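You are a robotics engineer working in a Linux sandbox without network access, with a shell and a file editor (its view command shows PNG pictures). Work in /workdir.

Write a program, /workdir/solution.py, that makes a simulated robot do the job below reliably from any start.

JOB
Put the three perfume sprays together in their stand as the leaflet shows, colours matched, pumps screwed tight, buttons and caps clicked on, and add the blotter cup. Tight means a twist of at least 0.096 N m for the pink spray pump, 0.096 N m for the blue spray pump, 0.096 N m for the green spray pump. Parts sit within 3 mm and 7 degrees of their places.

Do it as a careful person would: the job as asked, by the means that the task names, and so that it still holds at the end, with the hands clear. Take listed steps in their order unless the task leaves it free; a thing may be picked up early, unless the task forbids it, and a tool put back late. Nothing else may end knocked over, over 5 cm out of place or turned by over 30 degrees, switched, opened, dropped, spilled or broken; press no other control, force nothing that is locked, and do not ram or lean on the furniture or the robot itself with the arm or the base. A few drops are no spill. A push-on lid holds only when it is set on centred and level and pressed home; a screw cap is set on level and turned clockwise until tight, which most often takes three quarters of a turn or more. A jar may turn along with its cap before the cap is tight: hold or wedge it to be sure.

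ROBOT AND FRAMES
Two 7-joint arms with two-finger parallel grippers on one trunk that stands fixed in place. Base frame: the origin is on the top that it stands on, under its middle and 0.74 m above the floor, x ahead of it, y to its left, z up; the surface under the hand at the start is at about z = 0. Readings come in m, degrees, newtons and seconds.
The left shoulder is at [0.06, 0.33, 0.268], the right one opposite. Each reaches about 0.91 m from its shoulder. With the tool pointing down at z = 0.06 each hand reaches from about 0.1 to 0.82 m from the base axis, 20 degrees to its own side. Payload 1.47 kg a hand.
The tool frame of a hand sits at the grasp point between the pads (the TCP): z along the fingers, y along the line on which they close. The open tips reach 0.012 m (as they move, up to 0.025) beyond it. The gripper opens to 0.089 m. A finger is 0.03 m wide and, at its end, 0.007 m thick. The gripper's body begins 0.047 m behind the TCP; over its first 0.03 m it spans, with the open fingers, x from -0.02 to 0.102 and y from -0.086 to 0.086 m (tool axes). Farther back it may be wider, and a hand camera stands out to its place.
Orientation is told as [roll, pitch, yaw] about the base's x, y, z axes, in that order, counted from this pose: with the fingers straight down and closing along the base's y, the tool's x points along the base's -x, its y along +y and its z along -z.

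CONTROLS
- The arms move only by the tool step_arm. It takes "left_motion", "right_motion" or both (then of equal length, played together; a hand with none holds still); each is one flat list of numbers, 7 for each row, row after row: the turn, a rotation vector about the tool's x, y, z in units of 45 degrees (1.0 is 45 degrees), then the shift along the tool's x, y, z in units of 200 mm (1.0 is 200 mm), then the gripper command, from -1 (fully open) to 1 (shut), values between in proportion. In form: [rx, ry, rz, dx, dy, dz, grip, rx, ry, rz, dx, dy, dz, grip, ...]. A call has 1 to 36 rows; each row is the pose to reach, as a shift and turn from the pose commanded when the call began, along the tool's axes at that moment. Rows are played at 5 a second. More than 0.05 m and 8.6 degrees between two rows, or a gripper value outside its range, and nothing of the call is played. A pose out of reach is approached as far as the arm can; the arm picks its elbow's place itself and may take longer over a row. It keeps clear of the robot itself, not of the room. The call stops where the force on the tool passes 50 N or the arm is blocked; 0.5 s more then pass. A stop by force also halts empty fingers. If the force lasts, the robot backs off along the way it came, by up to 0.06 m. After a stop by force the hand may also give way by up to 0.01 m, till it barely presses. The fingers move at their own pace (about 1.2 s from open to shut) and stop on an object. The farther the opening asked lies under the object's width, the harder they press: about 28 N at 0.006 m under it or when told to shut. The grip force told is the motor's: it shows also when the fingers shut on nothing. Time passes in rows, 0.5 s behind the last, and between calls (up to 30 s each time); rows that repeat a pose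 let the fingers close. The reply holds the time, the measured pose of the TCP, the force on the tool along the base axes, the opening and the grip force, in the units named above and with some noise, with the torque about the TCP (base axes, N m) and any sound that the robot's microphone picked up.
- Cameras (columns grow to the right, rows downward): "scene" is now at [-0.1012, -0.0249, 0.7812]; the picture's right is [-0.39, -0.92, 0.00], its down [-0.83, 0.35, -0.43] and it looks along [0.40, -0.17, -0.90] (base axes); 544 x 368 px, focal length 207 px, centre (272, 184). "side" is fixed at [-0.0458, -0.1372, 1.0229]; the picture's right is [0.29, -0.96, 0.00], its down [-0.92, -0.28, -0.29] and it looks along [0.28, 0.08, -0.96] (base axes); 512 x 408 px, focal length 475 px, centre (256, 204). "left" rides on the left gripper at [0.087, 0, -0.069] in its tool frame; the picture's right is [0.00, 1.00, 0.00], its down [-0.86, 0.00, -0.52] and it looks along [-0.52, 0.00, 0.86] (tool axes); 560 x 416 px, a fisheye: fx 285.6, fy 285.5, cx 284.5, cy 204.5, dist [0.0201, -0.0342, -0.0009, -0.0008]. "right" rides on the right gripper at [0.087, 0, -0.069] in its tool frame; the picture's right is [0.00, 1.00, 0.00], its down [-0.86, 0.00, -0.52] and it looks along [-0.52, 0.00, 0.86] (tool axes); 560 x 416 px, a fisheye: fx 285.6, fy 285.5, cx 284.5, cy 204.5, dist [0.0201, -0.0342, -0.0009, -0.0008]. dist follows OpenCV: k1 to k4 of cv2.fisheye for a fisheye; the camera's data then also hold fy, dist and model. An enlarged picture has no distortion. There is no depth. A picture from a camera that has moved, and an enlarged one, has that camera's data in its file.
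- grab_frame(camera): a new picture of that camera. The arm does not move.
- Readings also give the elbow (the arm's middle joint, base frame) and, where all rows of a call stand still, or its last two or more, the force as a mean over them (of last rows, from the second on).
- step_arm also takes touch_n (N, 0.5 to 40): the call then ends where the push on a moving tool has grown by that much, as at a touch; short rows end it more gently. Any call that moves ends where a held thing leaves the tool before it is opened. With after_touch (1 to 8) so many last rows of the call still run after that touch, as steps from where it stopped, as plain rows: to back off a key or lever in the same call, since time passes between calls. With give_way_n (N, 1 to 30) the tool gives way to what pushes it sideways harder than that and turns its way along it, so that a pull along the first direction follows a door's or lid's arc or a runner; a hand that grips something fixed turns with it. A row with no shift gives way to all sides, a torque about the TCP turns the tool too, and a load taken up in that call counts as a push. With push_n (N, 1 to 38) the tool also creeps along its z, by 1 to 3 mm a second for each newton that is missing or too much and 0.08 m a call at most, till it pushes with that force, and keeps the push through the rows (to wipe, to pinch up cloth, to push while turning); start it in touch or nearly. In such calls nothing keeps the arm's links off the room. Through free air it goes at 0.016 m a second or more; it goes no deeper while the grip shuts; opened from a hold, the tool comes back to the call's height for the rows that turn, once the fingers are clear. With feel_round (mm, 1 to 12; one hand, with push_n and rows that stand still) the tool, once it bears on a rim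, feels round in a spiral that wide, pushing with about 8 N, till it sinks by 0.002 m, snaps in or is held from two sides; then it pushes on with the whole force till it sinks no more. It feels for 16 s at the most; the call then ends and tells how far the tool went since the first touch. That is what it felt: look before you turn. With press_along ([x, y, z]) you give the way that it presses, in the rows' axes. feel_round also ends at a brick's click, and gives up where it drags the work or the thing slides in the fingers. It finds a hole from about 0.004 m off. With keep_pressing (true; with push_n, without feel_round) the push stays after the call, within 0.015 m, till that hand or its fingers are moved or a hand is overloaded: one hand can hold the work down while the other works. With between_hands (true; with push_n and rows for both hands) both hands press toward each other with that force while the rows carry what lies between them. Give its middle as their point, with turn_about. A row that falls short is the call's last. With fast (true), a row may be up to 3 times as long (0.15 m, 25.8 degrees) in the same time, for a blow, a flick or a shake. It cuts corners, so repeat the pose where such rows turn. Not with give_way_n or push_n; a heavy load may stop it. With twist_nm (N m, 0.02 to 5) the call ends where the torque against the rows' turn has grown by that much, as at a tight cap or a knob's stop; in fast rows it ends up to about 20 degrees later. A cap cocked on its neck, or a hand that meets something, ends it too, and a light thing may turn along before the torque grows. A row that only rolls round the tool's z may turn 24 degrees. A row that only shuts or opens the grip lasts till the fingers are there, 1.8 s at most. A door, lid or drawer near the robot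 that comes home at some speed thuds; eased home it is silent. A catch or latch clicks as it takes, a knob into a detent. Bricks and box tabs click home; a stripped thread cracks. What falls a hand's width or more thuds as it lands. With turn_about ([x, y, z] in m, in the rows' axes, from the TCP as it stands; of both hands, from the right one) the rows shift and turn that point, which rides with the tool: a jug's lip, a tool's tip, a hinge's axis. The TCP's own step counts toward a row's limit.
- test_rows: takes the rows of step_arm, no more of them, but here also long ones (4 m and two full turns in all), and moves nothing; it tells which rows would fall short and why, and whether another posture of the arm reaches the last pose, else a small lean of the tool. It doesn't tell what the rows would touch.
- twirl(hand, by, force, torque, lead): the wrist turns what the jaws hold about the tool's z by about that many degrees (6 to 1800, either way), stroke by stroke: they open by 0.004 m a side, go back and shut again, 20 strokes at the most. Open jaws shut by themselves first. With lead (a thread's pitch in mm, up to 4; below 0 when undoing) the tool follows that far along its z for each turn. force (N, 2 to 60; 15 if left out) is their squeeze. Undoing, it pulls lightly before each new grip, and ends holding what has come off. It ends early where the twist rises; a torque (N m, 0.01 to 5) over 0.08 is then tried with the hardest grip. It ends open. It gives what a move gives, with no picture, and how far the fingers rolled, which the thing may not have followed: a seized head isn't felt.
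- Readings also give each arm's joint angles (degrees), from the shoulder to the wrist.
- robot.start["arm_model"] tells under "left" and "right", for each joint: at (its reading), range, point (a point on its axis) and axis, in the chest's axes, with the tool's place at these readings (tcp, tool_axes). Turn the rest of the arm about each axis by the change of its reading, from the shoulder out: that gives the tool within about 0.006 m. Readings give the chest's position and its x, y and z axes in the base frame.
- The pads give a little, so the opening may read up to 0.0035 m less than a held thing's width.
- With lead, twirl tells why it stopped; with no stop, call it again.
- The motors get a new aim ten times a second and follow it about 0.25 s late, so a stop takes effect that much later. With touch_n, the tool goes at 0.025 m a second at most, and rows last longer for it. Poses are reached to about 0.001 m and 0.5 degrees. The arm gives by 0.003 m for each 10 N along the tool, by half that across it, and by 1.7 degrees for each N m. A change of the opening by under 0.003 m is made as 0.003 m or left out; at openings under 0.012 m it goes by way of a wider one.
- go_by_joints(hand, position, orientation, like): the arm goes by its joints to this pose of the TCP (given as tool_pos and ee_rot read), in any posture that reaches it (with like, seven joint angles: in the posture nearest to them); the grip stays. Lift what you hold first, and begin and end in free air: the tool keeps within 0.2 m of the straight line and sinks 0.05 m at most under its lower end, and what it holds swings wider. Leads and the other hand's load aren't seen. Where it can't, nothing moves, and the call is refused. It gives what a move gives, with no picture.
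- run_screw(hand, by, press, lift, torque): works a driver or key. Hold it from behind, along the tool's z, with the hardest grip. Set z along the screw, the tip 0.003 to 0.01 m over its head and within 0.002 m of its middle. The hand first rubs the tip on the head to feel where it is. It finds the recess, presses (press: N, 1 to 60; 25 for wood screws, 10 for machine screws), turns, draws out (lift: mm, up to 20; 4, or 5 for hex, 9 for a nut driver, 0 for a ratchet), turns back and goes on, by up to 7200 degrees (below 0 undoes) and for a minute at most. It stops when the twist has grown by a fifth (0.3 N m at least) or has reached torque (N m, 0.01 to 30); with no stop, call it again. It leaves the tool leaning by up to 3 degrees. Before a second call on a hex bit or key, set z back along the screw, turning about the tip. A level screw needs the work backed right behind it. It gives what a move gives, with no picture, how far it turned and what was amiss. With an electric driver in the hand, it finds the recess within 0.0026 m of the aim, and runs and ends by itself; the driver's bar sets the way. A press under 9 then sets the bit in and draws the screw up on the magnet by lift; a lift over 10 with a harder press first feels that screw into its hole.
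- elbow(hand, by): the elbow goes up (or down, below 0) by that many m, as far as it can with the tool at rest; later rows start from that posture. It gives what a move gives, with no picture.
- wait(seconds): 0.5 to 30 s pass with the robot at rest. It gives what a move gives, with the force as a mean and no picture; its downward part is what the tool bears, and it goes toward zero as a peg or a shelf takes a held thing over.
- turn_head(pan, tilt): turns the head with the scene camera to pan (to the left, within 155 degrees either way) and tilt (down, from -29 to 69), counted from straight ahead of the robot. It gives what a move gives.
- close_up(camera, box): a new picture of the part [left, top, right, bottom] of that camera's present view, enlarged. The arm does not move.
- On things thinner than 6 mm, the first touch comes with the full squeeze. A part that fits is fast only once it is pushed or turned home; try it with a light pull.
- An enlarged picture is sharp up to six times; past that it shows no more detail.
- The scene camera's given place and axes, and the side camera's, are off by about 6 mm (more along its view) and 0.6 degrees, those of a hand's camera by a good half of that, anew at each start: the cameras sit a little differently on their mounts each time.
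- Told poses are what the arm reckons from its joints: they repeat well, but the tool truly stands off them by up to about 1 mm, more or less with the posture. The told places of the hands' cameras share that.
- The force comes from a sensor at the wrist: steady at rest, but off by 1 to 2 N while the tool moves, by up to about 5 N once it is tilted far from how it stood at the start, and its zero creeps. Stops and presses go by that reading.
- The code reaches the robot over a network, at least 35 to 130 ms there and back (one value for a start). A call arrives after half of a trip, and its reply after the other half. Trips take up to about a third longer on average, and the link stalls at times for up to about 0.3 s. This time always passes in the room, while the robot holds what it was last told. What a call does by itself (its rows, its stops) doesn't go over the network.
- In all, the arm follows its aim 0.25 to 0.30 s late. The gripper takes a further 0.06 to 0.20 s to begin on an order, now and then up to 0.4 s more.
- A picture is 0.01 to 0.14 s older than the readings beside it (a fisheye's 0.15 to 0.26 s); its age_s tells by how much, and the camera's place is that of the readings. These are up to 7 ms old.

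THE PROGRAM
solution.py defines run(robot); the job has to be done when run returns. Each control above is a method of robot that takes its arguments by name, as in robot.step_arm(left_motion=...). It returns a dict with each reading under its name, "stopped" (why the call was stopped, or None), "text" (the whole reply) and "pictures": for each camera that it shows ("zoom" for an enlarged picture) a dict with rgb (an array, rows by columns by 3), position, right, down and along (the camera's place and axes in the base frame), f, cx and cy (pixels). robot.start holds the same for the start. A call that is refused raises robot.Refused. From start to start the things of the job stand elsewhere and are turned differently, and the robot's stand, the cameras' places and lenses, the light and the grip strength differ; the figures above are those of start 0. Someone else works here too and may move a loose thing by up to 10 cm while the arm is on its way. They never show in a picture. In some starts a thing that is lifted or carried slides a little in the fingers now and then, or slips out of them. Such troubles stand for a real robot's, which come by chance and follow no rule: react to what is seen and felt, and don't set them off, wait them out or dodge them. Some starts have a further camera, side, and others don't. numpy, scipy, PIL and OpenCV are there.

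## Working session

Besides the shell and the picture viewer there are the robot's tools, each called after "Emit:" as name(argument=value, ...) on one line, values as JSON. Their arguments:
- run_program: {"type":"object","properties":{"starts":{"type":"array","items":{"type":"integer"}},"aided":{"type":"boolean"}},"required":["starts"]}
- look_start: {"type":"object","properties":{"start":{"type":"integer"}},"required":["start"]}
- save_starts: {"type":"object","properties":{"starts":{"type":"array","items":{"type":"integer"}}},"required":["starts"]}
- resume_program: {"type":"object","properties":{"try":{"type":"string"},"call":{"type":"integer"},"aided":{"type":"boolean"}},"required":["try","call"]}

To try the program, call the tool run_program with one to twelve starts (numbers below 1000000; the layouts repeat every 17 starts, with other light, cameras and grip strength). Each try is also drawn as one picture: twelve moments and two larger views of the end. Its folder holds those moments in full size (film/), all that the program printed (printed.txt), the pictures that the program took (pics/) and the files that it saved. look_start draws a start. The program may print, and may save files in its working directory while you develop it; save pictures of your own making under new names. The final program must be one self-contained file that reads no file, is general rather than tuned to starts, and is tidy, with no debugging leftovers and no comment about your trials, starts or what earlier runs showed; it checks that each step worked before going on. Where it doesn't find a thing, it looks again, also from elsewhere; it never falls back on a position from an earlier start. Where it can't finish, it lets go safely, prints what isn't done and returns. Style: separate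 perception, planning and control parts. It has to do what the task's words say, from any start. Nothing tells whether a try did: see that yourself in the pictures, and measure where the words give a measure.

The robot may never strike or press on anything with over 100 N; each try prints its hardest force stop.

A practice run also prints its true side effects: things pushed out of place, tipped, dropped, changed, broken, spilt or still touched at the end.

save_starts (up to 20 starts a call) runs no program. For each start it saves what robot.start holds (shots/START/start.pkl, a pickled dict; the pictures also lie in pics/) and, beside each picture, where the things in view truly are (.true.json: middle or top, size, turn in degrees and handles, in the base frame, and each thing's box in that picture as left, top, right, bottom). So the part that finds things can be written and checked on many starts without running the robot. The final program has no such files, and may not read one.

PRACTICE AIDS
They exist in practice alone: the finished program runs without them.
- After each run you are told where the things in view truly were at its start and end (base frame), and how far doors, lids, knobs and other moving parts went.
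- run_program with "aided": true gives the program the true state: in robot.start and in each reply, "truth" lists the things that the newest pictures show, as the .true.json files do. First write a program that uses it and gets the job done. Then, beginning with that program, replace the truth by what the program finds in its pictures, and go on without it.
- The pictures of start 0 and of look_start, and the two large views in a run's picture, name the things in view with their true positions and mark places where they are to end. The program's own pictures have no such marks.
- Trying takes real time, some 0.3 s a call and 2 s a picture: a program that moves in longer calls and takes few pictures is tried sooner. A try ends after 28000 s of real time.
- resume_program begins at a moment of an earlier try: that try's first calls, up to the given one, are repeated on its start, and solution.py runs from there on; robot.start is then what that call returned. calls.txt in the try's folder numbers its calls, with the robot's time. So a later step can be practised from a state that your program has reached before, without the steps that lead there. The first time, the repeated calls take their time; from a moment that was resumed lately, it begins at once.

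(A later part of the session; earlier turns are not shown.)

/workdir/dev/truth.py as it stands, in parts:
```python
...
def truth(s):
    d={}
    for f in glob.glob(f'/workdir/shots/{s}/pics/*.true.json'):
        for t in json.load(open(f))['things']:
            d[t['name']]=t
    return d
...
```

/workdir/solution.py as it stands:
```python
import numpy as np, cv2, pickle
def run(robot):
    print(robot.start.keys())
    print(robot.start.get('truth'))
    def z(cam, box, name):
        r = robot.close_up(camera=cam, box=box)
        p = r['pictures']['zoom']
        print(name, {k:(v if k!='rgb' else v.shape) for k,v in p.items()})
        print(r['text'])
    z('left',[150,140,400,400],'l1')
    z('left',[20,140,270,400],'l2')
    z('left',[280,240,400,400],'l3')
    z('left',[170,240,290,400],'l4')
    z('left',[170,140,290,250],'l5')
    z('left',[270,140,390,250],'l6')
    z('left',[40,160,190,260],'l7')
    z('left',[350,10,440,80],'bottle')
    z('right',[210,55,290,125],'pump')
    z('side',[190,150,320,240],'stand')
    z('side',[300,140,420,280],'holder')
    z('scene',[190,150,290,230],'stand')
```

Emit:
run_program(starts=[0], aided=true)

```text
start 0: the program ran to its end; ended at 1 s after 12 calls; force stops 0; side effects: none; picture: runs/003_start0/film.png
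truly, at the start (base frame, m): marble perfume stand middle [0.264, -0.039, 0.014], turned -91.0 degrees; pink perfume bottle middle [0.17, 0.154, 0.031], turned -72.0 degrees; blue perfume bottle middle [0.189, 0.094, 0.031], turned 40.0 degrees; green perfume bottle middle [0.359, 0.218, 0.031], turned 145.0 degrees; blotter cup middle [0.155, -0.216, 0.042], turned 121.0 degrees; pink spray pump middle [0.391, -0.346, 0.012], turned 102.0 degrees; pink spray button middle [0.436, -0.032, 0.007], turned 153.0 degrees; pink spray cap middle [0.386, 0.026, 0.014], turned 84.0 degrees; blue spray pump middle [0.165, 0.019, 0.012], turned 129.0 degrees; blue spray button middle [0.186, -0.17, 0.007], turned -105.0 degrees; blue spray cap middle [0.153, 0.252, 0.014], turned 29.0 degrees; green spray pump middle [0.184, -0.286, 0.012], turned 33.0 degrees; green spray button middle [0.307, -0.391, 0.007], turned 161.0 degrees; green spray cap middle [0.454, 0.251, 0.014], turned -77.0 degrees; perfume spray leaflet middle [0.571, -0.009, 0.133], turned -86.0 degrees; pump holder middle [0.328, -0.25, 0.025], turned -87.0 degrees
truly, at the end (base frame, m): marble perfume stand middle [0.264, -0.039, 0.014], turned -91.0 degrees; pink perfume bottle middle [0.17, 0.154, 0.031], turned -72.0 degrees; blue perfume bottle middle [0.189, 0.094, 0.031], turned 40.0 degrees; green perfume bottle middle [0.359, 0.218, 0.031], turned 145.0 degrees; blotter cup middle [0.155, -0.216, 0.042], turned 121.0 degrees; pink spray pump middle [0.391, -0.346, 0.012], turned 102.0 degrees; pink spray button middle [0.436, -0.032, 0.007], turned 153.0 degrees; pink spray cap middle [0.386, 0.026, 0.014], turned 84.0 degrees; blue spray pump middle [0.165, 0.019, 0.012], turned 129.0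 degrees; blue spray button middle [0.186, -0.17, 0.007], turned -105.0 degrees; blue spray cap middle [0.153, 0.252, 0.014], turned 29.0 degrees; green spray pump middle [0.184, -0.286, 0.012], turned 33.0 degrees; green spray button middle [0.307, -0.391, 0.007], turned 161.0 degrees; green spray cap middle [0.454, 0.251, 0.014], turned -77.0 degrees; perfume spray leaflet middle [0.571, -0.009, 0.133], turned -86.0 degrees; pump holder middle [0.328, -0.25, 0.025], turned -87.0 degrees
wn
l5 {'position': array([0.3632, 0.1018, 0.3388]), 'right': array([ 1.0e-04,  1.0e+00, -1.5e-03]), 'down': array([8.555e-01, 7.000e-04, 5.178e-01]), 'along': array([ 0.5178, -0.0013, -0.8555]), 'f': 1244.0, 'cx': 535.7, 'cy': 325.2, 'age_s': 0.189, 'rgb': (560, 560, 3)}
4.36 times; it has an f, cx and cy of its own
l6 {'position': array([0.3632, 0.1018, 0.3388]), 'right': array([ 0.    ,  1.    , -0.0015]), 'down': array([8.555e-01, 8.000e-04, 5.178e-01]), 'along': array([ 0.5178, -0.0013, -0.8555]), 'f': 1258.2, 'cx': 64.9, 'cy': 325.2, 'age_s': 0.193, 'rgb': (560, 560, 3)}
4.41 times; it has an f, cx and cy of its own
l7 {'position': array([0.3632, 0.1018, 0.3388]), 'right': array([ 0.    ,  1.    , -0.0016]), 'down': array([8.555e-01, 8.000e-04, 5.178e-01]), 'along': array([ 0.5178, -0.0013, -0.8555]), 'f': 663.2, 'cx': 787.2, 'cy': 261.6, 'age_s': 0.186, 'rgb': (560, 560, 3)}
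2.32 times; it has an f, cx and cy of its own
bottle {'position': array([0.3632, 0.1018, 0.3388]), 'right': array([-1.0e-04,  1.0e+00, -1.6e-03]), 'down': array([0.8555, 0.0009, 0.5178]), 'along': array([ 0.5178, -0.0013, -0.8555]), 'f': 1116.7, 'cx': -278.4, 'cy': 1068.7, 'age_s': 0.189, 'rgb': (560, 560, 3)}
3.91 times; it has an f, cx and cy of its own
pump {'position': array([ 0.3432, -0.3026,  0.3239]), 'right': array([-2.0e-04,  1.0e+00, -1.9e-03]), 'down': array([0.8561, 0.0012, 0.5169]), 'along': array([ 0.5169, -0.0015, -0.8561]), 'f': 1774.0, 'cx': 522.1, 'cy': 1057.1, 'age_s': 0.175, 'rgb': (560, 560, 3)}
6.21 times; it has an f, cx and cy of its own
stand {'position': array([-0.0458, -0.1372,  1.0229]), 'right': array([ 0.2882, -0.9576,  0.    ]), 'down': array([-0.9169, -0.276 , -0.2884]), 'along': array([ 0.2761,  0.0831, -0.9575]), 'f': 1871.9, 'cx': 259.9, 'cy': 239.4, 'age_s': 0.095, 'rgb': (408, 512, 3)}
3.94 times; it has an f, cx and cy of its own
holder {'position': array([-0.0458, -0.1372,  1.0229]), 'right': array([ 0.2882, -0.9576,  0.    ]), 'down': array([-0.9169, -0.276 , -0.2884]), 'along': array([ 0.2761,  0.0831, -0.9575]), 'f': 1385.1, 'cx': -47.1, 'cy': 186.5, 'age_s': 0.098, 'rgb': (408, 512, 3)}
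2.91 times; it has an f, cx and cy of its own
stand {'position': array([-0.1012, -0.0249,  0.7812]), 'right': array([-0.3901, -0.9208,  0.    ]), 'down': array([-0.831 ,  0.352 , -0.4308]), 'along': array([ 0.3967, -0.168 , -0.9025]), 'f': 950.5, 'cx': 419.2, 'cy': 156.4, 'age_s': 0.116, 'rgb': (368, 544, 3)}
4.60 times; it has an f, cx and cy of its own
```

```bash
cd /workdir; ls -R runs/003_start0; head -c 1500 runs/003_start0/printed.txt; cat runs/003_start0/calls.txt; python3 - <<'E'
import cv2,numpy as np,glob
fs=sorted(glob.glob('runs/003_start0/pics/*zoom*.png'))
ims=[cv2.resize(cv2.imread(f),(560,560)) for f in fs]
ims=[im[::-1,::-1] if i<7 else im for i,im in enumerate(ims)]
cv2.imwrite('dev/a.png',np.vstack([np.hstack(ims[0:3]),np.hstack(ims[3:6])]))
cv2.imwrite('dev/b.png',np.vstack([np.hstack(ims[6:9]),np.hstack(ims[9:12])]))
E
```

```text
runs/003_start0:
calls.txt
film
film.png
pics
printed.txt
solution.py

runs/003_start0/film:
00_0s.png
01_0s.png
02_0s.png
03_0s.png
04_0s.png
05_0s.png
06_1s.png
07_1s.png
08_1s.png
09_1s.png
10_1s.png
11_1s.png

runs/003_start0/pics:
000_left.json
000_left.png
000_right.json
000_right.png
000_scene.json
000_scene.png
000_side.json
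000_side.png
001_zoom.json
001_zoom.png
002_zoom.json
002_zoom.png
003_zoom.json
003_zoom.png
004_zoom.json
004_zoom.png
005_zoom.json
005_zoom.png
006_zoom.json
006_zoom.png
007_zoom.json
007_zoom.png
008_zoom.json
008_zoom.png
009_zoom.json
009_zoom.png
010_zoom.json
010_zoom.png
011_zoom.json
011_zoom.png
012_zoom.json
012_zoom.png
dict_keys(['stopped', 'text', 't', 'left_tool_pos', 'left_ee_rot', 'left_ft_force', 'left_wrist_torque', 'left_grip_width', 'left_grasp_force', 'left_joint angles', 'left_elbow', 'right_tool_pos', 'right_ee_rot', 'right_ft_force', 'right_wrist_torque', 'right_grip_width', 'right_grasp_force', 'right_joint angles', 'right_elbow', 'chest position', 'chest axes', 'head pan, tilt', 'truth', 'pictures', 'arm_model'])
[{'name': 'marble perfume stand', 'centre': [0.264, -0.039, 0.014], 'size': [0.25, 0.072, 0.028], 'yaw': -91.0, 'tilt': 0, 'foot_top_z': [0.0, 0.028]}, {'name': 'pink perfume bottle', 'centre': [0.17, 0.154, 0.031], 'size': [0.036, 0.024, 0.061], 'yaw': -72.0, 'tilt': 0, 'foot_top_z': [0.0, 0.061]}, {'name': 'blue perfume bottle', 'centre': [0.189, 0.094, 0.031], 'size': [0.036, 0.024, 0.061], 'yaw': 40.0, 'tilt': 0, 'foot_top_z': [0.0, 0.061]}, {'name': 'green perfume bottle', 'centre': [0.359, 0.218, 0.031], 'size': [0.036, 0.024, 0.061], 'yaw': 145.0, 'tilt': 0, 'foot_top_z': [0.0, 0.061]}, {'name': 'blotter cup', 'centre': [0.155, -0.216, 0.042], 'size': [0.034, 0.034, 0.083], 'yaw': 121.0, 'tilt': 0, 'foot_top_z': [0.0, 0.083]}, {'name': 'pink spray pump', 'centre': [0.391, -0.346, 0.012], 'size': [0.024, 0.024, 0.063], 'yaw': 102.0, 'tilt': 90, 'foot_top_z': [-0.002, 0.026]}, {'name': 'pink spray button', 'centre': [0.436, -0.032, 0.007], 'size': [0.013, 0.013, 0.013], 'yaw': 153.0, 'tilt': 0, 'foot_top_z': [0.0, 0.013]}, {'name':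 'pink spray cap', 'centre': [0.1 0.1 s close_up
2 0.1 s close_up
3 0.2 s close_up
4 0.3 s close_up
5 0.3 s close_up
6 0.4 s close_up
7 0.5 s close_up
8 0.5 s close_up
9 0.6 s close_up
10 0.7 s close_up
11 0.7 s close_up
12 0.8 s close_up
```

View /workdir/dev/a.png

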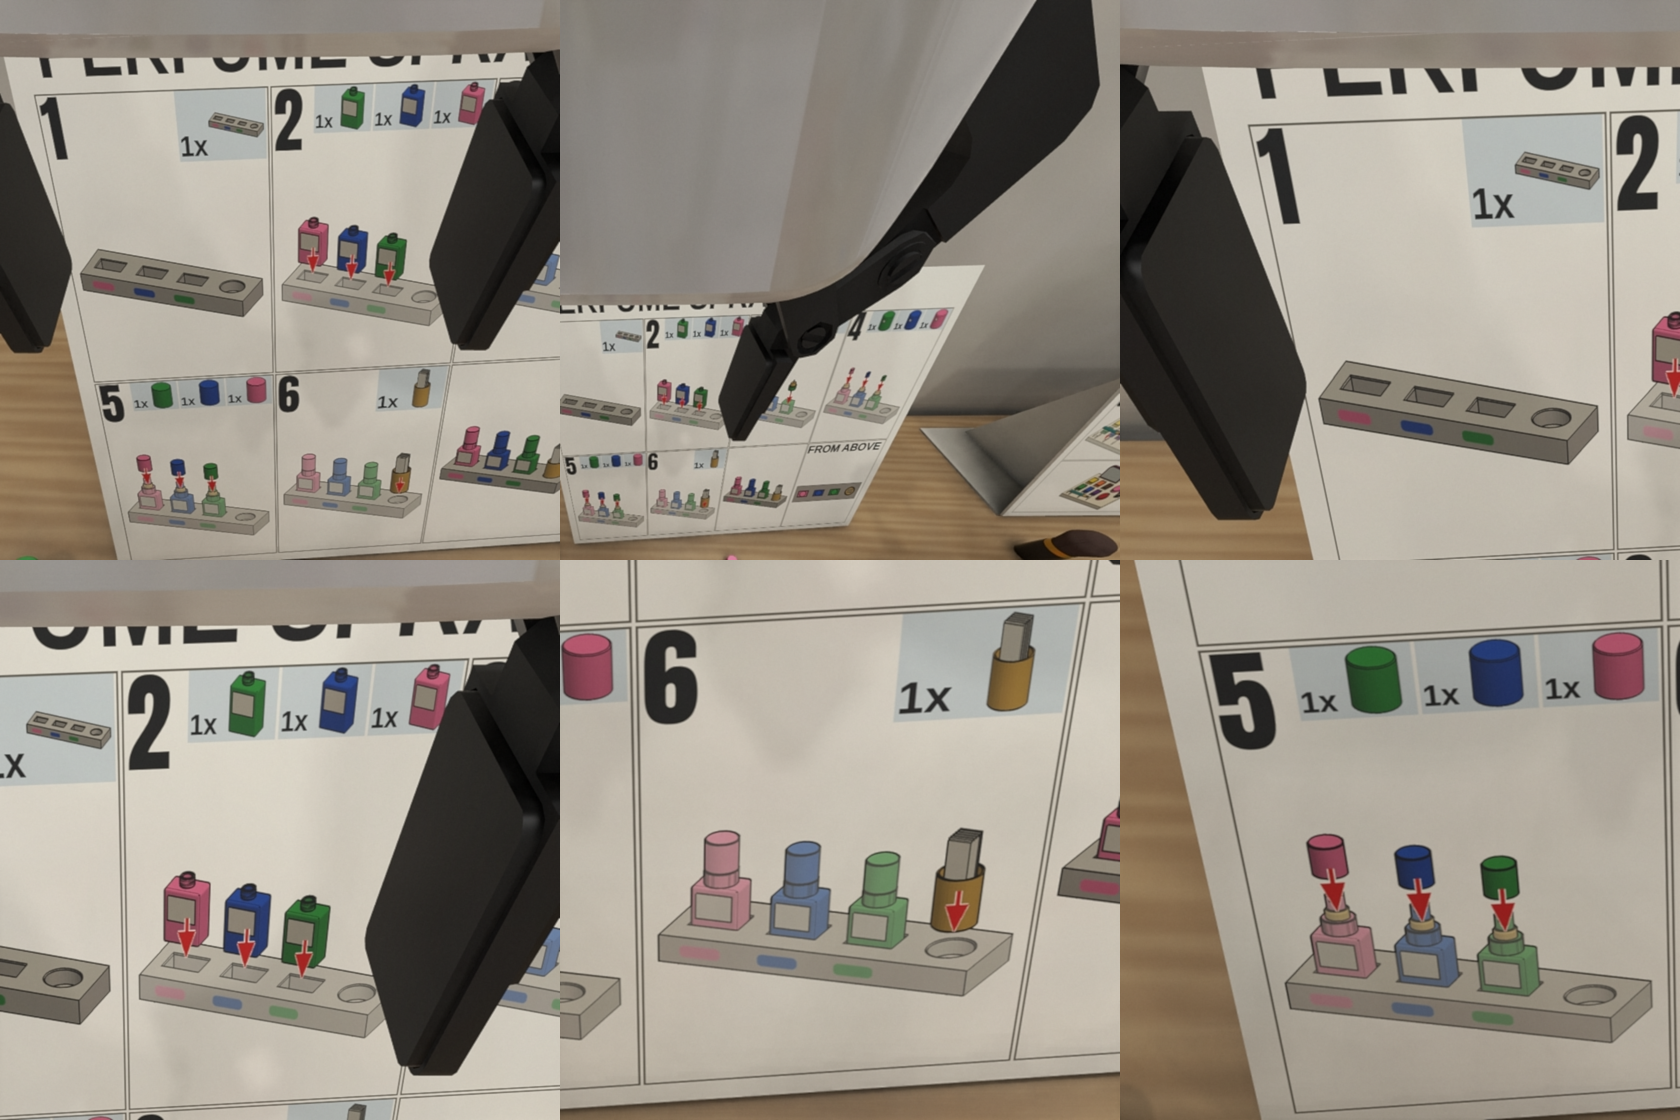

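View /workdir/dev/b.png

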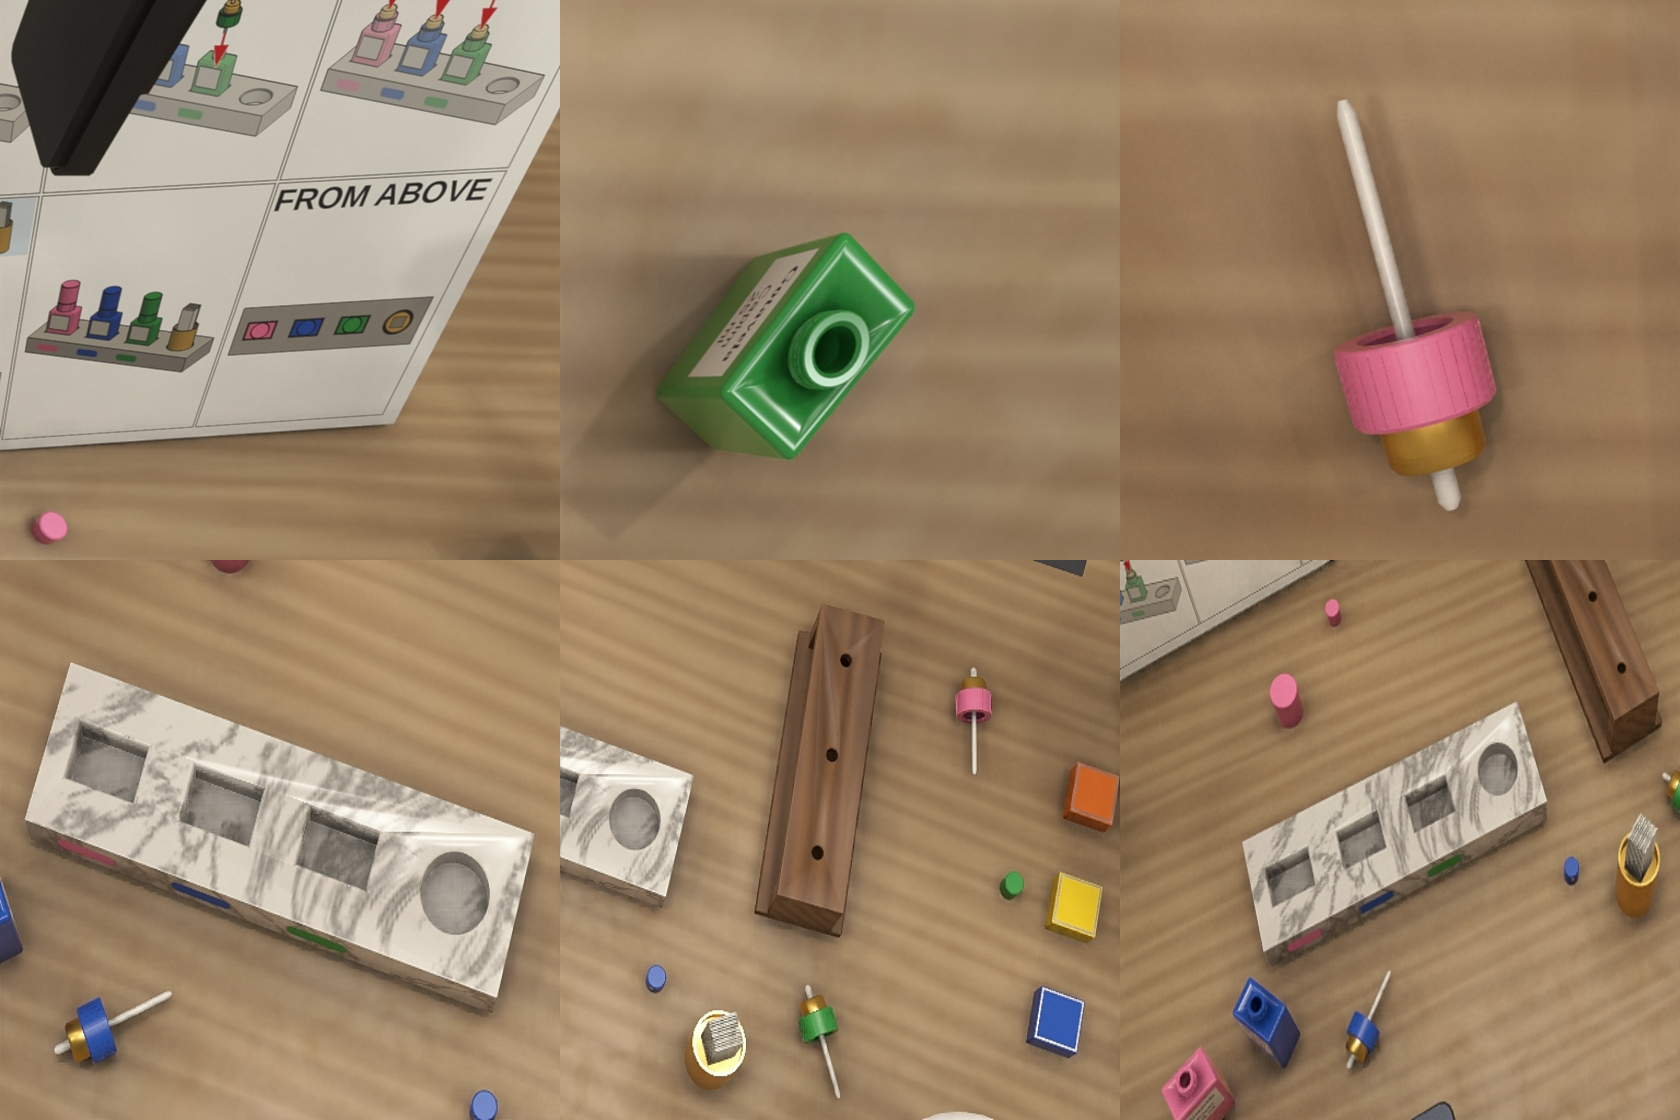

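View /workdir/runs/003_start0/film.png

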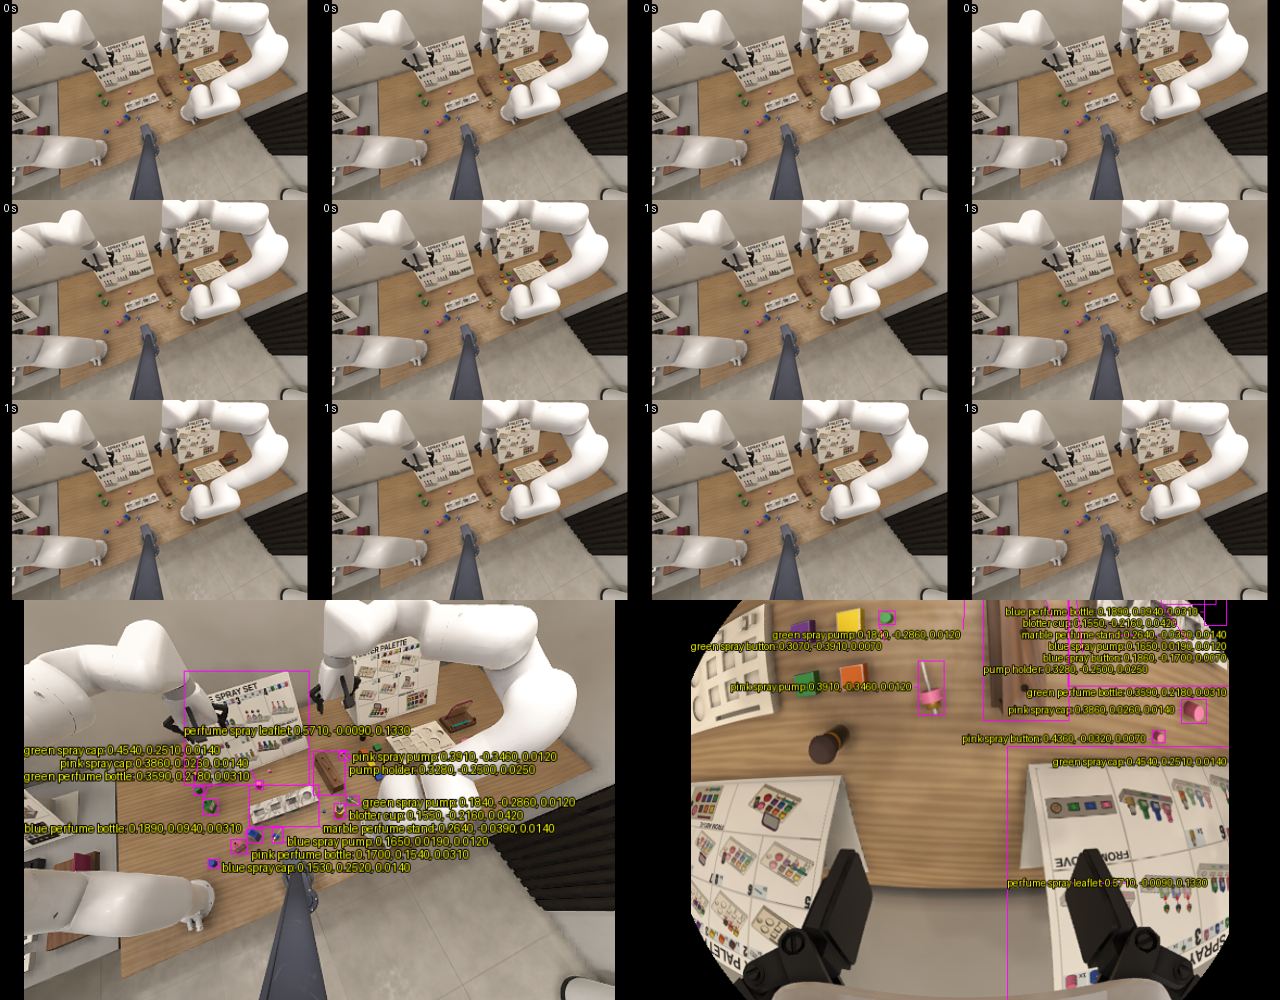

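```bash
cd /workdir; cat > dev/explib.py <<'E'
import numpy as np, cv2, pickle, time
from scipy.spatial.transform import Rotation as Rot
np.set_printoptions(precision=4, suppress=True, linewidth=160)
R0=np.diag([-1.,1,-1])
def rpy(r,p,y): return Rot.from_euler('xyz',[r,p,y],degrees=True).as_matrix()@R0
def ori(yaw,tilt=0): return rpy(0,tilt,yaw)
def to_rpy(R): return Rot.from_matrix(R@R0).as_euler('xyz',degrees=True)
def gcmd(w): return float(np.clip(1-2*w/0.089,-1,1))
class X:
    def __init__(s,robot):
        s.r=robot; s.last=robot.start; s.log=[]; s.g={h:gcmd(robot.start[h+'_grip_width']) if robot.start[h+'_grasp_force']<5 else 1. for h in('left','right')}
        s.truth={}; s.note('start',{},robot.start)
    def note(s,name,kw,r):
        for t in r.get('truth') or []: s.truth[t['name']]=t
        if 'left_tool_pos' in r: s.last=r
        s.log.append((name,kw,r))
    def call(s,name,**kw):
        r=getattr(s.r,name)(**kw); s.note(name,kw,r); return r
    def save(s):
        pickle.dump(s.log,open('log.pkl','wb'))
    def pose(s,h): return np.array(s.last[h+'_tool_pos']),rpy(*s.last[h+'_ee_rot'])
    def rows(s,h,p,R,g,step=0.04,turn=8,hold=1):
        p0,Ra=s.pose(h)
        if p is None: p=p0
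        if R is None: R=Ra
        d=Ra.T@(np.array(p)-p0); rv=Rot.from_matrix(Ra.T@R).as_rotvec(degrees=True)
        n=max(1,int(np.ceil(max(np.linalg.norm(d)/step,np.linalg.norm(rv)/turn))))
        return [list(rv*k/n/45)+list(d*k/n/0.2)+[g] for k in list(range(1,n+1))+[n]*hold]
    def move(s,h,p=None,R=None,w=None,step=0.04,turn=8,hold=1,show=True,**kw):
        if w is not None: s.g[h]=gcmd(w)
        rows=s.rows(h,p,R,s.g[h],step,turn,hold)
        r=s.call('step_arm',**{h+'_motion':[float(x) for q in rows[:36] for x in q]},**kw)
        if len(rows)>36+hold and not r['stopped']: return s.move(h,p,R,w,step,turn,hold,show,**kw)
        if show: s.show(h,r,p)
        return r
    def grip(s,h,w,**kw):
        s.g[h]=gcmd(w)
        r=s.call('step_arm',**{h+'_motion':[0,0,0,0,0,0,s.g[h]]*2},**kw); s.show(h,r); return r
    def show(s,h,r,p=None):
        print(len(s.log)-1,'t',r['t'],h[0],r[h+'_tool_pos'],r[h+'_ee_rot'],'F',r[h+'_ft_force'],'M',r[h+'_wrist_torque'],'w',r[h+'_grip_width'],r[h+'_grasp_force'],'J',[round(a) for a in r[h+'_joint angles']],r['stopped'] or '', [l for l in r['text'].split('\n') if not l.startswith(('left_','right_','t:','chest','head p'))] or '')
    def px(s,h,P):
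        p,R=s.pose(h); q=R.T@(np.array(P)-p)-[0.087,0,-0.069]
        c=np.array([[0,1,0],[-0.856,0,-0.517],[-0.517,0,0.856]])@q
        th=np.arctan2(np.hypot(c[0],c[1]),c[2]); k=s.r.start['pictures'].get(h) or dict(f=285.6,cx=284.5,cy=204.5)
        return np.array([k['cx'],k['cy']])+k['f']*th*c[:2]/np.hypot(c[0],c[1]),np.linalg.norm(c)
    def zoom(s,h,P,rad):
        (u,v),d=s.px(h,P); a=285*rad/d
        box=[int(max(0,u-a)),int(max(0,v-a)),int(min(560,u+a)),int(min(416,v+a))]
        return s.call('close_up',camera=h,box=box)
    def T(s,n): return np.array(s.truth[n]['centre'])
E
cat > dev/e1.py <<'E'
def run(robot):
    x=X(robot)
    try:
        r=x.move('left',[0.3,0.15,0.3],ori(0)); print(r.keys(), list(r['pictures'].keys())); print(r['text'])
        r=x.move('right',[0.3,-0.4,0.3],ori(0))
        p,R=x.pose('left')
        for w in (0.089,0.06,0.04,0.02,0.0):
            x.grip('left',w)
            x.zoom('left',p+R@[0,0,0.01],0.03+w/2)
        x.grip('left',0.04)
        for n,rad in (('green perfume bottle',0.045),('pink spray cap',0.025),('pink spray button',0.02),('blue spray pump',0.045)):
            c=x.T(n)
            x.move('left',[c[0]+0.0,c[1],0.11],ori(0))
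            x.zoom('left',c,rad)
            x.move('left',[c[0]+0.0,c[1],0.2],ori(0))
        c=x.T('marble perfume stand')
        for dy in (0.06,-0.06):
            x.move('left',[c[0]+0.07,c[1]+dy,0.12],ori(0))
            x.zoom('left',c+[0,dy,0.014],0.07)
        x.move('left',[0.3,0.1,0.3],ori(0))
        r=x.call('test_rows',left_motion=[0,0,1.,0,0,0,0]); print(r)
        r=x.call('test_rows',left_motion=[0,0,4.,0,0,0,0]); print(r)
        r=x.call('test_rows',left_motion=[0,0,0,-4,0,0,0]); print(r)
        r=x.call('go_by_joints',hand='left',position=[0.3,0.1,0.3],orientation=[0,0,180]); x.show('left',r)
        r=x.call('go_by_joints',hand='right',position=[0.3,-0.2,0.27],orientation=[60,0,0]); x.show('right',r)
        r=x.call('turn_head',pan=0,tilt=55); print(list(r['pictures'].keys()), r['text'])
    finally:
        x.save()
E
cat dev/explib.py dev/e1.py > solution.py; python3 - <<'E'
import pickle,numpy as np,sys
sys.path.insert(0,'dev')
from explib import *
for s in range(17):
    st=pickle.load(open(f'shots/{s}/start.pkl','rb'))
    o=[]
    for h in ('left','right'):
        R=rpy(*st[h+'_ee_rot']);c=st['pictures'][h]
        o+=[(R.T@(c['position']-st[h+'_tool_pos'])*1000).round(1),(R.T@c['along']).round(3),c['f'],c['cx'],c['cy']]
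    print(s,*o[:5],o[5],o[7],c['rgb'].shape,st['pictures']['scene']['f'],st['pictures']['scene']['position'],st['left_tool_pos'],st['right_tool_pos'],st['left_ee_rot'][2])
E
```

```text
0 [ 88.3   0.6 -70.3] [-0.518 -0.002  0.856] 285.6 284.5 204.5 [ 86.8   0.9 -69.3] 285.6 (416, 560, 3) 206.6 [-0.1012 -0.0249  0.7812] [0.4515, 0.1015, 0.2684] [0.4302, -0.3032, 0.2546] 0.1
1 [ 88.1   0.1 -70.4] [-0.516  0.002  0.856] 285.6 284.5 204.5 [ 86.6   0.9 -69.3] 285.6 (416, 560, 3) 280.8 [-0.0952 -0.0102  0.7827] [0.4622, 0.0198, 0.3078] [0.4308, -0.4087, 0.3407] 0.0
2 [ 88.2   0.2 -70.2] [-0.517 -0.     0.856] 285.6 284.5 204.5 [ 86.8   1.1 -69.5] 285.6 (416, 560, 3) 239.0 [-0.0936 -0.0147  0.785 ] [0.4325, 0.164, 0.2485] [0.3561, -0.1633, 0.3424] -0.1
3 [ 88.2   0.1 -70.4] [-0.518  0.     0.856] 285.6 284.5 204.5 [ 86.4   0.7 -69.2] 285.6 (416, 560, 3) 261.5 [-0.0942  0.0061  0.7831] [0.4331, 0.1631, 0.263] [0.4061, -0.2217, 0.2786] 0.0
4 [ 88.4   0.3 -70.1] [-0.517  0.     0.856] 285.6 284.5 204.5 [ 86.7   1.  -69.2] 285.6 (416, 560, 3) 281.2 [-0.095  -0.0041  0.7823] [0.4334, 0.1616, 0.2699] [0.3778, -0.1032, 0.3465] 0.1
5 [ 88.1   0.2 -70.5] [-0.517 -0.     0.856] 285.6 284.5 204.5 [ 86.6   0.9 -69.5] 285.6 (416, 560, 3) 273.6 [-0.0971  0.0043  0.7806] [0.3884, 0.2525, 0.3109] [0.4555, -0.0836, 0.2467] 0.1
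6 [ 88.3   0.3 -70.4] [-0.517 -0.001  0.856] 285.6 284.5 204.5 [ 86.8   1.  -69.2] 285.6 (416, 560, 3) 204.8 [-0.0963  0.0005  0.7811] [0.3826, 0.2587, 0.3523] [0.4476, -0.1179, 0.2785] 0.1
7 [ 88.5   0.3 -70.1] [-0.516 -0.     0.856] 285.6 284.5 204.5 [ 86.6   1.1 -69.4] 285.6 (416, 560, 3) 203.8 [-0.0944 -0.0104  0.7835] [0.3851, 0.0722, 0.2864] [0.3778, -0.2672, 0.3501] 0.0
8 [ 88.2   0.3 -70.3] [-0.516 -0.001  0.857] 285.6 284.5 204.5 [ 86.8   1.  -69.3] 285.6 (416, 560, 3) 211.4 [-0.1225  0.0506  0.7805] [0.0682, 0.7311, 0.3038] [0.384, 0.0766, 0.3513] 0.1
9 [ 88.    0.2 -70.4] [-0.518  0.001  0.855] 285.6 284.5 204.5 [ 86.6   1.  -69.5] 285.6 (416, 560, 3) 216.4 [-0.0973 -0.0233  0.7839] [0.4572, 0.0697, 0.2768] [0.3815, -0.2612, 0.3543] 0.1
10 [ 88.3   0.2 -70.4] [-0.517  0.003  0.856] 285.6 284.5 204.5 [ 86.5   0.9 -69.5] 285.6 (416, 560, 3) 261.9 [-0.0961 -0.0181  0.7756] [0.4452, 0.1262, 0.2581] [0.4005, -0.2324, 0.3166] 0.0
11 [ 88.4   0.4 -70.4] [-0.519 -0.001  0.854] 285.6 284.5 204.5 [ 88.1   0.9 -68.3] 285.6 (416, 560, 3) 231.1 [-0.0951 -0.0129  0.7833] [0.3881, 0.0501, 0.3222] [0.4197, -0.2667, 0.3085] -0.1
12 [ 87.9   0.  -70.4] [-0.519  0.001  0.855] 285.6 284.5 204.5 [ 86.9   0.7 -69. ] 285.6 (416, 560, 3) 244.2 [-0.0957 -0.0002  0.7816] [0.387, 0.0578, 0.3203] [0.4921, -0.2886, 0.2627] -0.1
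13 [ 87.8   0.4 -70.6] [-0.518  0.     0.856] 285.6 284.5 204.5 [ 86.7   1.  -69.3] 285.6 (416, 560, 3) 247.8 [-0.094   0.0004  0.7832] [0.3815, 0.0878, 0.3026] [0.4026, -0.2798, 0.3011] 0.0
14 [ 88.    0.4 -70.6] [-0.516 -0.001  0.857] 285.6 284.5 204.5 [ 86.8   1.1 -69.3] 285.6 (416, 560, 3) 252.8 [-0.0936  0.0016  0.7835] [0.393, 0.2444, 0.2885] [0.3705, -0.1267, 0.3294] 0.1
15 [ 87.8   0.3 -70.6] [-0.515 -0.002  0.857] 285.6 284.5 204.5 [ 86.9   1.4 -69. ] 285.6 (416, 560, 3) 230.2 [-0.0984 -0.0065  0.7797] [0.4366, 0.3512, 0.2911] [0.3819, -0.0877, 0.3284] 0.0
16 [ 88.3   0.2 -70.3] [-0.516 -0.002  0.856] 285.6 284.5 204.5 [ 86.7   1.1 -69.4] 285.6 (416, 560, 3) 213.0 [-0.0959  0.0004  0.7815] [0.4369, 0.1532, 0.2778] [0.4477, -0.2284, 0.2733] 0.1
```

Emit:
run_program(starts=[0], aided=true)

```text
start 0: the program ran to its end; ended at 39 s after 36 calls; force stops 0; side effects: none; picture: runs/004_start0/film.png
truly, at the start (base frame, m): marble perfume stand middle [0.264, -0.039, 0.014], turned -91.0 degrees; pink perfume bottle middle [0.17, 0.154, 0.031], turned -72.0 degrees; blue perfume bottle middle [0.189, 0.094, 0.031], turned 40.0 degrees; green perfume bottle middle [0.359, 0.218, 0.031], turned 145.0 degrees; blotter cup middle [0.155, -0.216, 0.042], turned 121.0 degrees; pink spray pump middle [0.391, -0.346, 0.012], turned 102.0 degrees; pink spray button middle [0.436, -0.032, 0.007], turned 153.0 degrees; pink spray cap middle [0.386, 0.026, 0.014], turned 84.0 degrees; blue spray pump middle [0.165, 0.019, 0.012], turned 129.0 degrees; blue spray button middle [0.186, -0.17, 0.007], turned -105.0 degrees; blue spray cap middle [0.153, 0.252, 0.014], turned 29.0 degrees; green spray pump middle [0.184, -0.286, 0.012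], turned 33.0 degrees; green spray button middle [0.307, -0.391, 0.007], turned 161.0 degrees; green spray cap middle [0.454, 0.251, 0.014], turned -77.0 degrees; perfume spray leaflet middle [0.571, -0.009, 0.133], turned -86.0 degrees; pump holder middle [0.328, -0.25, 0.025], turned -87.0 degrees
truly, at the end (base frame, m): marble perfume stand middle [0.264, -0.039, 0.014], turned -91.0 degrees; pink perfume bottle middle [0.17, 0.154, 0.031], turned -72.0 degrees; blue perfume bottle middle [0.189, 0.094, 0.031], turned 40.0 degrees; green perfume bottle middle [0.359, 0.218, 0.031], turned 145.0 degrees; blotter cup middle [0.155, -0.216, 0.042], turned 121.0 degrees; pink spray pump middle [0.391, -0.346, 0.012], turned 102.0 degrees; pink spray button middle [0.436, -0.032, 0.007], turned 153.0 degrees; pink spray cap middle [0.386, 0.026, 0.014], turned 84.0 degrees; blue spray pump middle [0.165, 0.019, 0.012], turned 129.0 degrees; blue spray button middle [0.186, -0.17, 0.007], turned -105.0 degrees; blue spray cap middle [0.153, 0.252, 0.014], turned 29.0 degrees; green spray pump middle [0.184, -0.286, 0.012], turned 33.0 degrees; green spray button middle [0.307, -0.391, 0.007], turned 161.0 degrees; green spray cap middle [0.454, 0.251, 0.014], turned -77.0 degrees; pump holder middle [0.328, -0.25, 0.025], turned -87.0 degrees; yellow eyeshadow pan middle [0.306, -0.434, 0.008], turned -90.0 degrees
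ink spray button', 'centre': [0.436, -0.032, 0.007], 'size': [0.013, 0.013, 0.013], 'yaw': 153.0, 'tilt': 0, 'foot_top_z': [0.0, 0.013]}, {'name': 'pink spray cap', 'centre': [0.386, 0.026, 0.014], 'size': [0.024, 0.024, 0.027], 'yaw': 84.0, 'tilt': 0, 'foot_top_z': [0.0, 0.027]}, {'name': 'blue spray pump', 'centre': [0.165, 0.019, 0.012], 'size': [0.024, 0.024, 0.063], 'yaw': 129.0, 'tilt': 90, 'foot_top_z': [0.0, 0.024]}, {'name': 'blue spray button', 'centre': [0.186, -0.17, 0.007], 'size': [0.013, 0.013, 0.013], 'yaw': -105.0, 'tilt': 0, 'foot_top_z': [0.0, 0.013]}, {'name': 'blue spray cap', 'centre': [0.153, 0.252, 0.014], 'size': [0.024, 0.024, 0.027], 'yaw': 29.0, 'tilt': 0, 'foot_top_z': [0.0, 0.027]}, {'name': 'green spray pump', 'centre': [0.184, -0.286, 0.012], 'size': [0.024, 0.024, 0.063], 'yaw': 33.0, 'tilt': 90, 'foot_top_z': [0.0, 0.024]}, {'name': 'green spray button', 'centre': [0.307, -0.391, 0.007], 'size': [0.013, 0.013, 0.013], 'yaw': 161.0, 'tilt': 0, 'foot_top_z': [0.0, 0.013]}, {'name': 'green spray cap', 'centre': [0.454, 0.251, 0.014], 'size': [0.024, 0.024, 0.027], 'yaw': -77.0, 'tilt': 0, 'foot_top_z': [0.0, 0.027]}, {'name': 'yellow eyeshadow pan', 'centre': [0.306, -0.434, 0.008], 'size': [0.03, 0.03, 0.016], 'yaw': -90.0, 'tilt': 0, 'foot_top_z': [0.0, 0.016]}, {'name': 'blue eyeshadow pan', 'centre': [0.24, -0.434, 0.008], 'size': [0.03, 0.03, 0.016], 'yaw': -90.0, 'tilt': 0, 'foot_top_z': [0.0, 0.016]}], 'pictures': {}}
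34 t 35.6 l [0.3003, 0.1003, 0.3002] [0.2, -0.1, 180.0] F [0.5, -0.1, 0.8] M [0.0, 0.06, 0.0] w 0.0399 0.1 J [-34, -57, 49, 128, 40, 96, 3]  
35 t 37.2 r [0.3005, -0.2002, 0.2697] [60.0, 0.0, 0.0] F [0.6, 0.2, -0.7] M [0.08, 0.05, 0.09] w 0.0888 0.0 J [53, -85, -63, 164, -10, 58, -156]  
[] t: 38.6
left_tool_pos: [0.3001, 0.1003, 0.2997]
left_ee_rot: [0.2, -0.1, 179.9]
left_ft_force: [0.1, -0.6, 0.5]
left_wrist_torque: [0.09, 0.02, 0.0]
left_grip_width: 0.0399
left_grasp_force: 0.0
left_joint angles: [-33.5, -57.2, 49.1, 128.6, 39.9, 95.4, 2.8]
left_elbow: [-0.1079, 0.1711, 0.4559]
right_tool_pos: [0.2999, -0.1999, 0.2696]
right_ee_rot: [60.0, -0.1, -0.1]
right_ft_force: [0.7, -0.1, -0.8]
right_wrist_torque: [0.12, 0.04, 0.1]
right_grip_width: 0.0888
right_grasp_force: 0.1
right_joint angles: [52.6, -85.1, -62.9, 164.4, -10.2, 58.4, -156.1]
right_elbow: [-0.079, -0.5889, 0.3171]
chest position: [0.0, -0.0, 0.2682]
chest axes: [[1.0, 0.0, 0.0], [0.0, 1.0, 0.0], [0.0, 0.0, 1.0]]
head pan, tilt: [0.0, 54.9]
```

```bash
cd /workdir; cut -c1-330 runs/004_start0/printed.txt | grep -v -E '^(left_|right_|chest|head)' | head -50; ls runs/004_start0/pics | grep png | tr '\n' ' '; ls -la runs/004_start0
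```

```text
1 t 1.8 l [0.2996, 0.1503, 0.2997] [-0.1, -0.1, 0.1] F [0.4, -0.4, 0.3] M [0.06, 0.05, -0.01] w 0.0888 0.1 J [30, -36, 5, 137, 3, 79, -146]  ["left joints allow a turn about the tool's z of: [120.0, -320.0]"]
dict_keys(['stopped', 'text', 't', 'left_tool_pos', 'left_ee_rot', 'left_ft_force', 'left_wrist_torque', 'left_grip_width', 'left_grasp_force', 'left_joint angles', 'left_elbow', 'right_tool_pos', 'right_ee_rot', 'right_ft_force', 'right_wrist_torque', 'right_grip_width', 'right_grasp_force', 'right_joint angles', 'right_elbow',
t: 1.8
left joints allow a turn about the tool's z of: [120.0, -320.0]
2 t 3.6 r [0.2992, -0.4, 0.3003] [0.0, 0.0, 0.0] F [0.4, -0.2, 0.0] M [0.04, 0.06, 0.0] w 0.0888 0.2 J [48, -65, -36, 140, -33, 99, -155]  ["right joints allow a turn about the tool's z of: [360.0, -80.0]"]
3 t 4.6 l [0.3001, 0.1505, 0.2999] [0.0, 0.0, 0.1] F [0.2, -0.4, 0.3] M [0.06, 0.02, -0.01] w 0.0888 0.1 J [30, -36, 5, 137, 3, 79, -146]  ["left joints allow a turn about the tool's z of: [120.0, -320.0]"]
5 t 6.3 l [0.3001, 0.1505, 0.2999] [0.0, 0.0, 0.1] F [0.4, -0.5, 0.2] M [0.07, 0.06, -0.01] w 0.06 0.0 J [30, -36, 5, 137, 3, 79, -146]  ["left joints allow a turn about the tool's z of: [120.0, -320.0]"]
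7 t 7.7 l [0.3001, 0.1505, 0.2998] [0.0, 0.0, 0.1] F [0.0, -0.3, 0.4] M [0.04, -0.01, -0.01] w 0.0399 0.1 J [30, -36, 5, 137, 3, 79, -146]  ["left joints allow a turn about the tool's z of: [120.0, -320.0]"]
9 t 9.2 l [0.3001, 0.1505, 0.2998] [0.0, 0.0, 0.1] F [0.3, -0.4, 0.2] M [0.06, 0.04, -0.01] w 0.0201 0.0 J [30, -36, 5, 137, 3, 79, -146]  ["left joints allow a turn about the tool's z of: [120.0, -320.0]"]
11 t 10.7 l [0.3001, 0.1505, 0.2997] [0.0, 0.0, 0.1] F [0.1, -0.5, 0.2] M [0.07, 0.01, -0.01] w 0.0 23.0 J [30, -36, 5, 137, 3, 79, -146]  ["left joints allow a turn about the tool's z of: [120.0, -320.0]"]
13 t 12.3 l [0.3001, 0.1505, 0.2997] [0.0, 0.0, 0.1] F [0.2, -0.5, 0.3] M [0.07, 0.02, -0.01] w 0.0399 0.0 J [30, -36, 5, 137, 3, 79, -146]  ["left joints allow a turn about the tool's z of: [120.0, -320.0]"]
14 t 14.3 l [0.359, 0.2176, 0.1105] [0.0, 0.0, 0.1] F [-0.3, 0.1, 0.3] M [-0.01, -0.04, 0.0] w 0.0399 0.0 J [26, -18, -6, 157, -2, 41, -158]  ["left joints allow a turn about the tool's z of: [20.0, -360.0]"]
16 t 15.8 l [0.3592, 0.2178, 0.1998] [0.0, 0.0, -0.4] F [-0.1, 0.1, 0.2] M [-0.01, 0.0, 0.0] w 0.0399 0.0 J [24, -28, -4, 148, -2, 60, -158]  ["left joints allow a turn about the tool's z of: [70.0, -360.0]"]
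17 t 17.9 l [0.386, 0.0255, 0.11] [0.1, -0.2, 0.1] F [-0.1, 0.0, 0.1] M [0.0, -0.01, -0.01] w 0.0399 0.0 J [34, 6, 9, 132, -2, 43, -136]  ["left joints allow a turn about the tool's z of: [40.0, -310.0]"]
19 t 19.4 l [0.3869, 0.0267, 0.2001] [-0.3, 0.1, 0.2] F [-0.1, 0.0, 0.1] M [0.0, -0.02, 0.0] w 0.0399 0.2 J [33, -3, 10, 125, 1, 58, -138]  ["left joints allow a turn about the tool's z of: [30.0, -310.0]"]
20 t 20.8 l [0.4355, -0.0323, 0.1088] [0.3, 0.2, -0.1] F [-0.1, -0.7, 0.5] M [0.09, -0.02, 0.0] w 0.0399 0.1 J [34, 19, 10, 114, -4, 48, -133]  ["left joints allow a turn about the tool's z of: [80.0, -350.0]"]
22 t 22.3 l [0.436, -0.0314, 0.2013] [0.1, -0.1, -0.1] F [0.2, 0.0, -0.1] M [0.01, 0.02, 0.0] w 0.0399 0.0 J [33, 11, 12, 108, -3, 61, -134]  ["left joints allow a turn about the tool's z of: [40.0, -310.0]"]
23 t 24.7 l [0.1648, 0.0187, 0.1094] [-0.3, -0.1, -0.1] F [-0.1, -0.2, -0.2] M [0.03, -0.02, 0.0] w 0.0399 0.0 J [47, -18, 25, 155, 11, 41, -117]  ["left joints allow a turn about the tool's z of: [60.0, -330.0]"]
25 t 26.1 l [0.1656, 0.0193, 0.2001] [-0.2, 0.1, 0.0] F [0.0, 0.0, 0.0] M [-0.01, 0.0, 0.0] w 0.0399 0.0 J [48, -28, 21, 147, 11, 60, -119]  ["left joints allow a turn about the tool's z of: [70.0, -340.0]"]
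26 t 27.9 l [0.3342, 0.0215, 0.1194] [0.4, -0.1, 0.0] F [-0.2, -0.1, 0.2] M [0.0, -0.03, 0.0] w 0.0399 0.1 J [37, -1, 12, 138, 0, 44, -131]  ["left joints allow a turn about the tool's z of: [40.0, -300.0]"]
28 t 29.6 l [0.3338, -0.0997, 0.1203] [0.0, 0.0, 0.0] F [-0.2, -0.4, 0.3] M [0.05, -0.03, 0.0] w 0.0399 0.0 J [42, 16, 16, 117, -6, 48, -119]  ["left joints allow a turn about the tool's z of: [60.0, -330.0]"]
30 t 31.9 l [0.2997, 0.1009, 0.2995] [-0.1, 0.1, 0.0] F [0.0, -0.3, -0.2] M [0.05, 0.0, 0.01] w 0.0399 0.0 J [37, -29, 5, 132, 3, 77, -139]  ["left joints allow a turn about the tool's z of: [40.0, -360.0]"]
{'stopped': None, 'text': 'every row is in reach', 'every row is in reach': '', 'truth': [{'name': 'marble perfume stand', 'centre': [0.264, -0.039, 0.014], 'size': [0.25, 0.072, 0.028], 'yaw': -91.0, 'tilt': 0, 'foot_top_z': [0.0, 0.028]}, {'name': 'pink perfume bottle', 'centre': [0.17, 0.154, 0.031], 'size': [0.036, 0.024, 0.
{'stopped': None, 'text': 'left hand would fall short: row 1 (row 1: joint 1, 7 at its end (1 is at the shoulder); short by 0.001 m and 63.0 degrees; another posture of the arm reaches the last pose)', 'left hand would fall short': 'row 1 (row 1: joint 1, 7 at its end (1 is at the shoulder); short by 0.001 m and 63.0 degrees; an
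{'stopped': None, 'text': 'left hand would fall short: row 1 (row 1: the arm is stretched; short by 0.418 m and 0.0 degrees; no clear posture reaches the last pose from here)', 'left hand would fall short': 'row 1 (row 1: the arm is stretched; short by 0.418 m and 0.0 degrees; no clear posture reaches the last pose from here)', 
34 t 35.6 l [0.3003, 0.1003, 0.3002] [0.2, -0.1, 180.0] F [0.5, -0.1, 0.8] M [0.0, 0.06, 0.0] w 0.0399 0.1 J [-34, -57, 49, 128, 40, 96, 3]  
35 t 37.2 r [0.3005, -0.2002, 0.2697] [60.0, 0.0, 0.0] F [0.6, 0.2, -0.7] M [0.08, 0.05, 0.09] w 0.0888 0.0 J [53, -85, -63, 164, -10, 58, -156]  
[] t: 38.6
000_left.png 000_right.png 000_scene.png 000_side.png 004_zoom.png 007_zoom.png 009_zoom.png 011_zoom.png 013_zoom.png 017_zoom.png 021_zoom.png 024_zoom.png 028_zoom.png 031_zoom.png 033_zoom.png total 14080
drwxr-xr-x 4 agent agent     4096 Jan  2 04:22 .
drwxr-xr-x 5 agent agent     4096 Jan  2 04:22 ..
-rw-r--r-- 1 agent agent      677 Jan  1  1970 calls.txt
drwxr-xr-x 2 agent agent     4096 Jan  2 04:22 film
-rw-r--r-- 1 agent agent  1248312 Jan  1  1970 film.png
-rw-r--r-- 1 agent agent 13122351 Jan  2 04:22 log.pkl
drwxr-xr-x 2 agent agent     4096 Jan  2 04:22 pics
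-rw-r--r-- 1 agent agent    14203 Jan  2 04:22 printed.txt
-rw-r--r-- 1 agent agent     4424 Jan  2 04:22 solution.py
```

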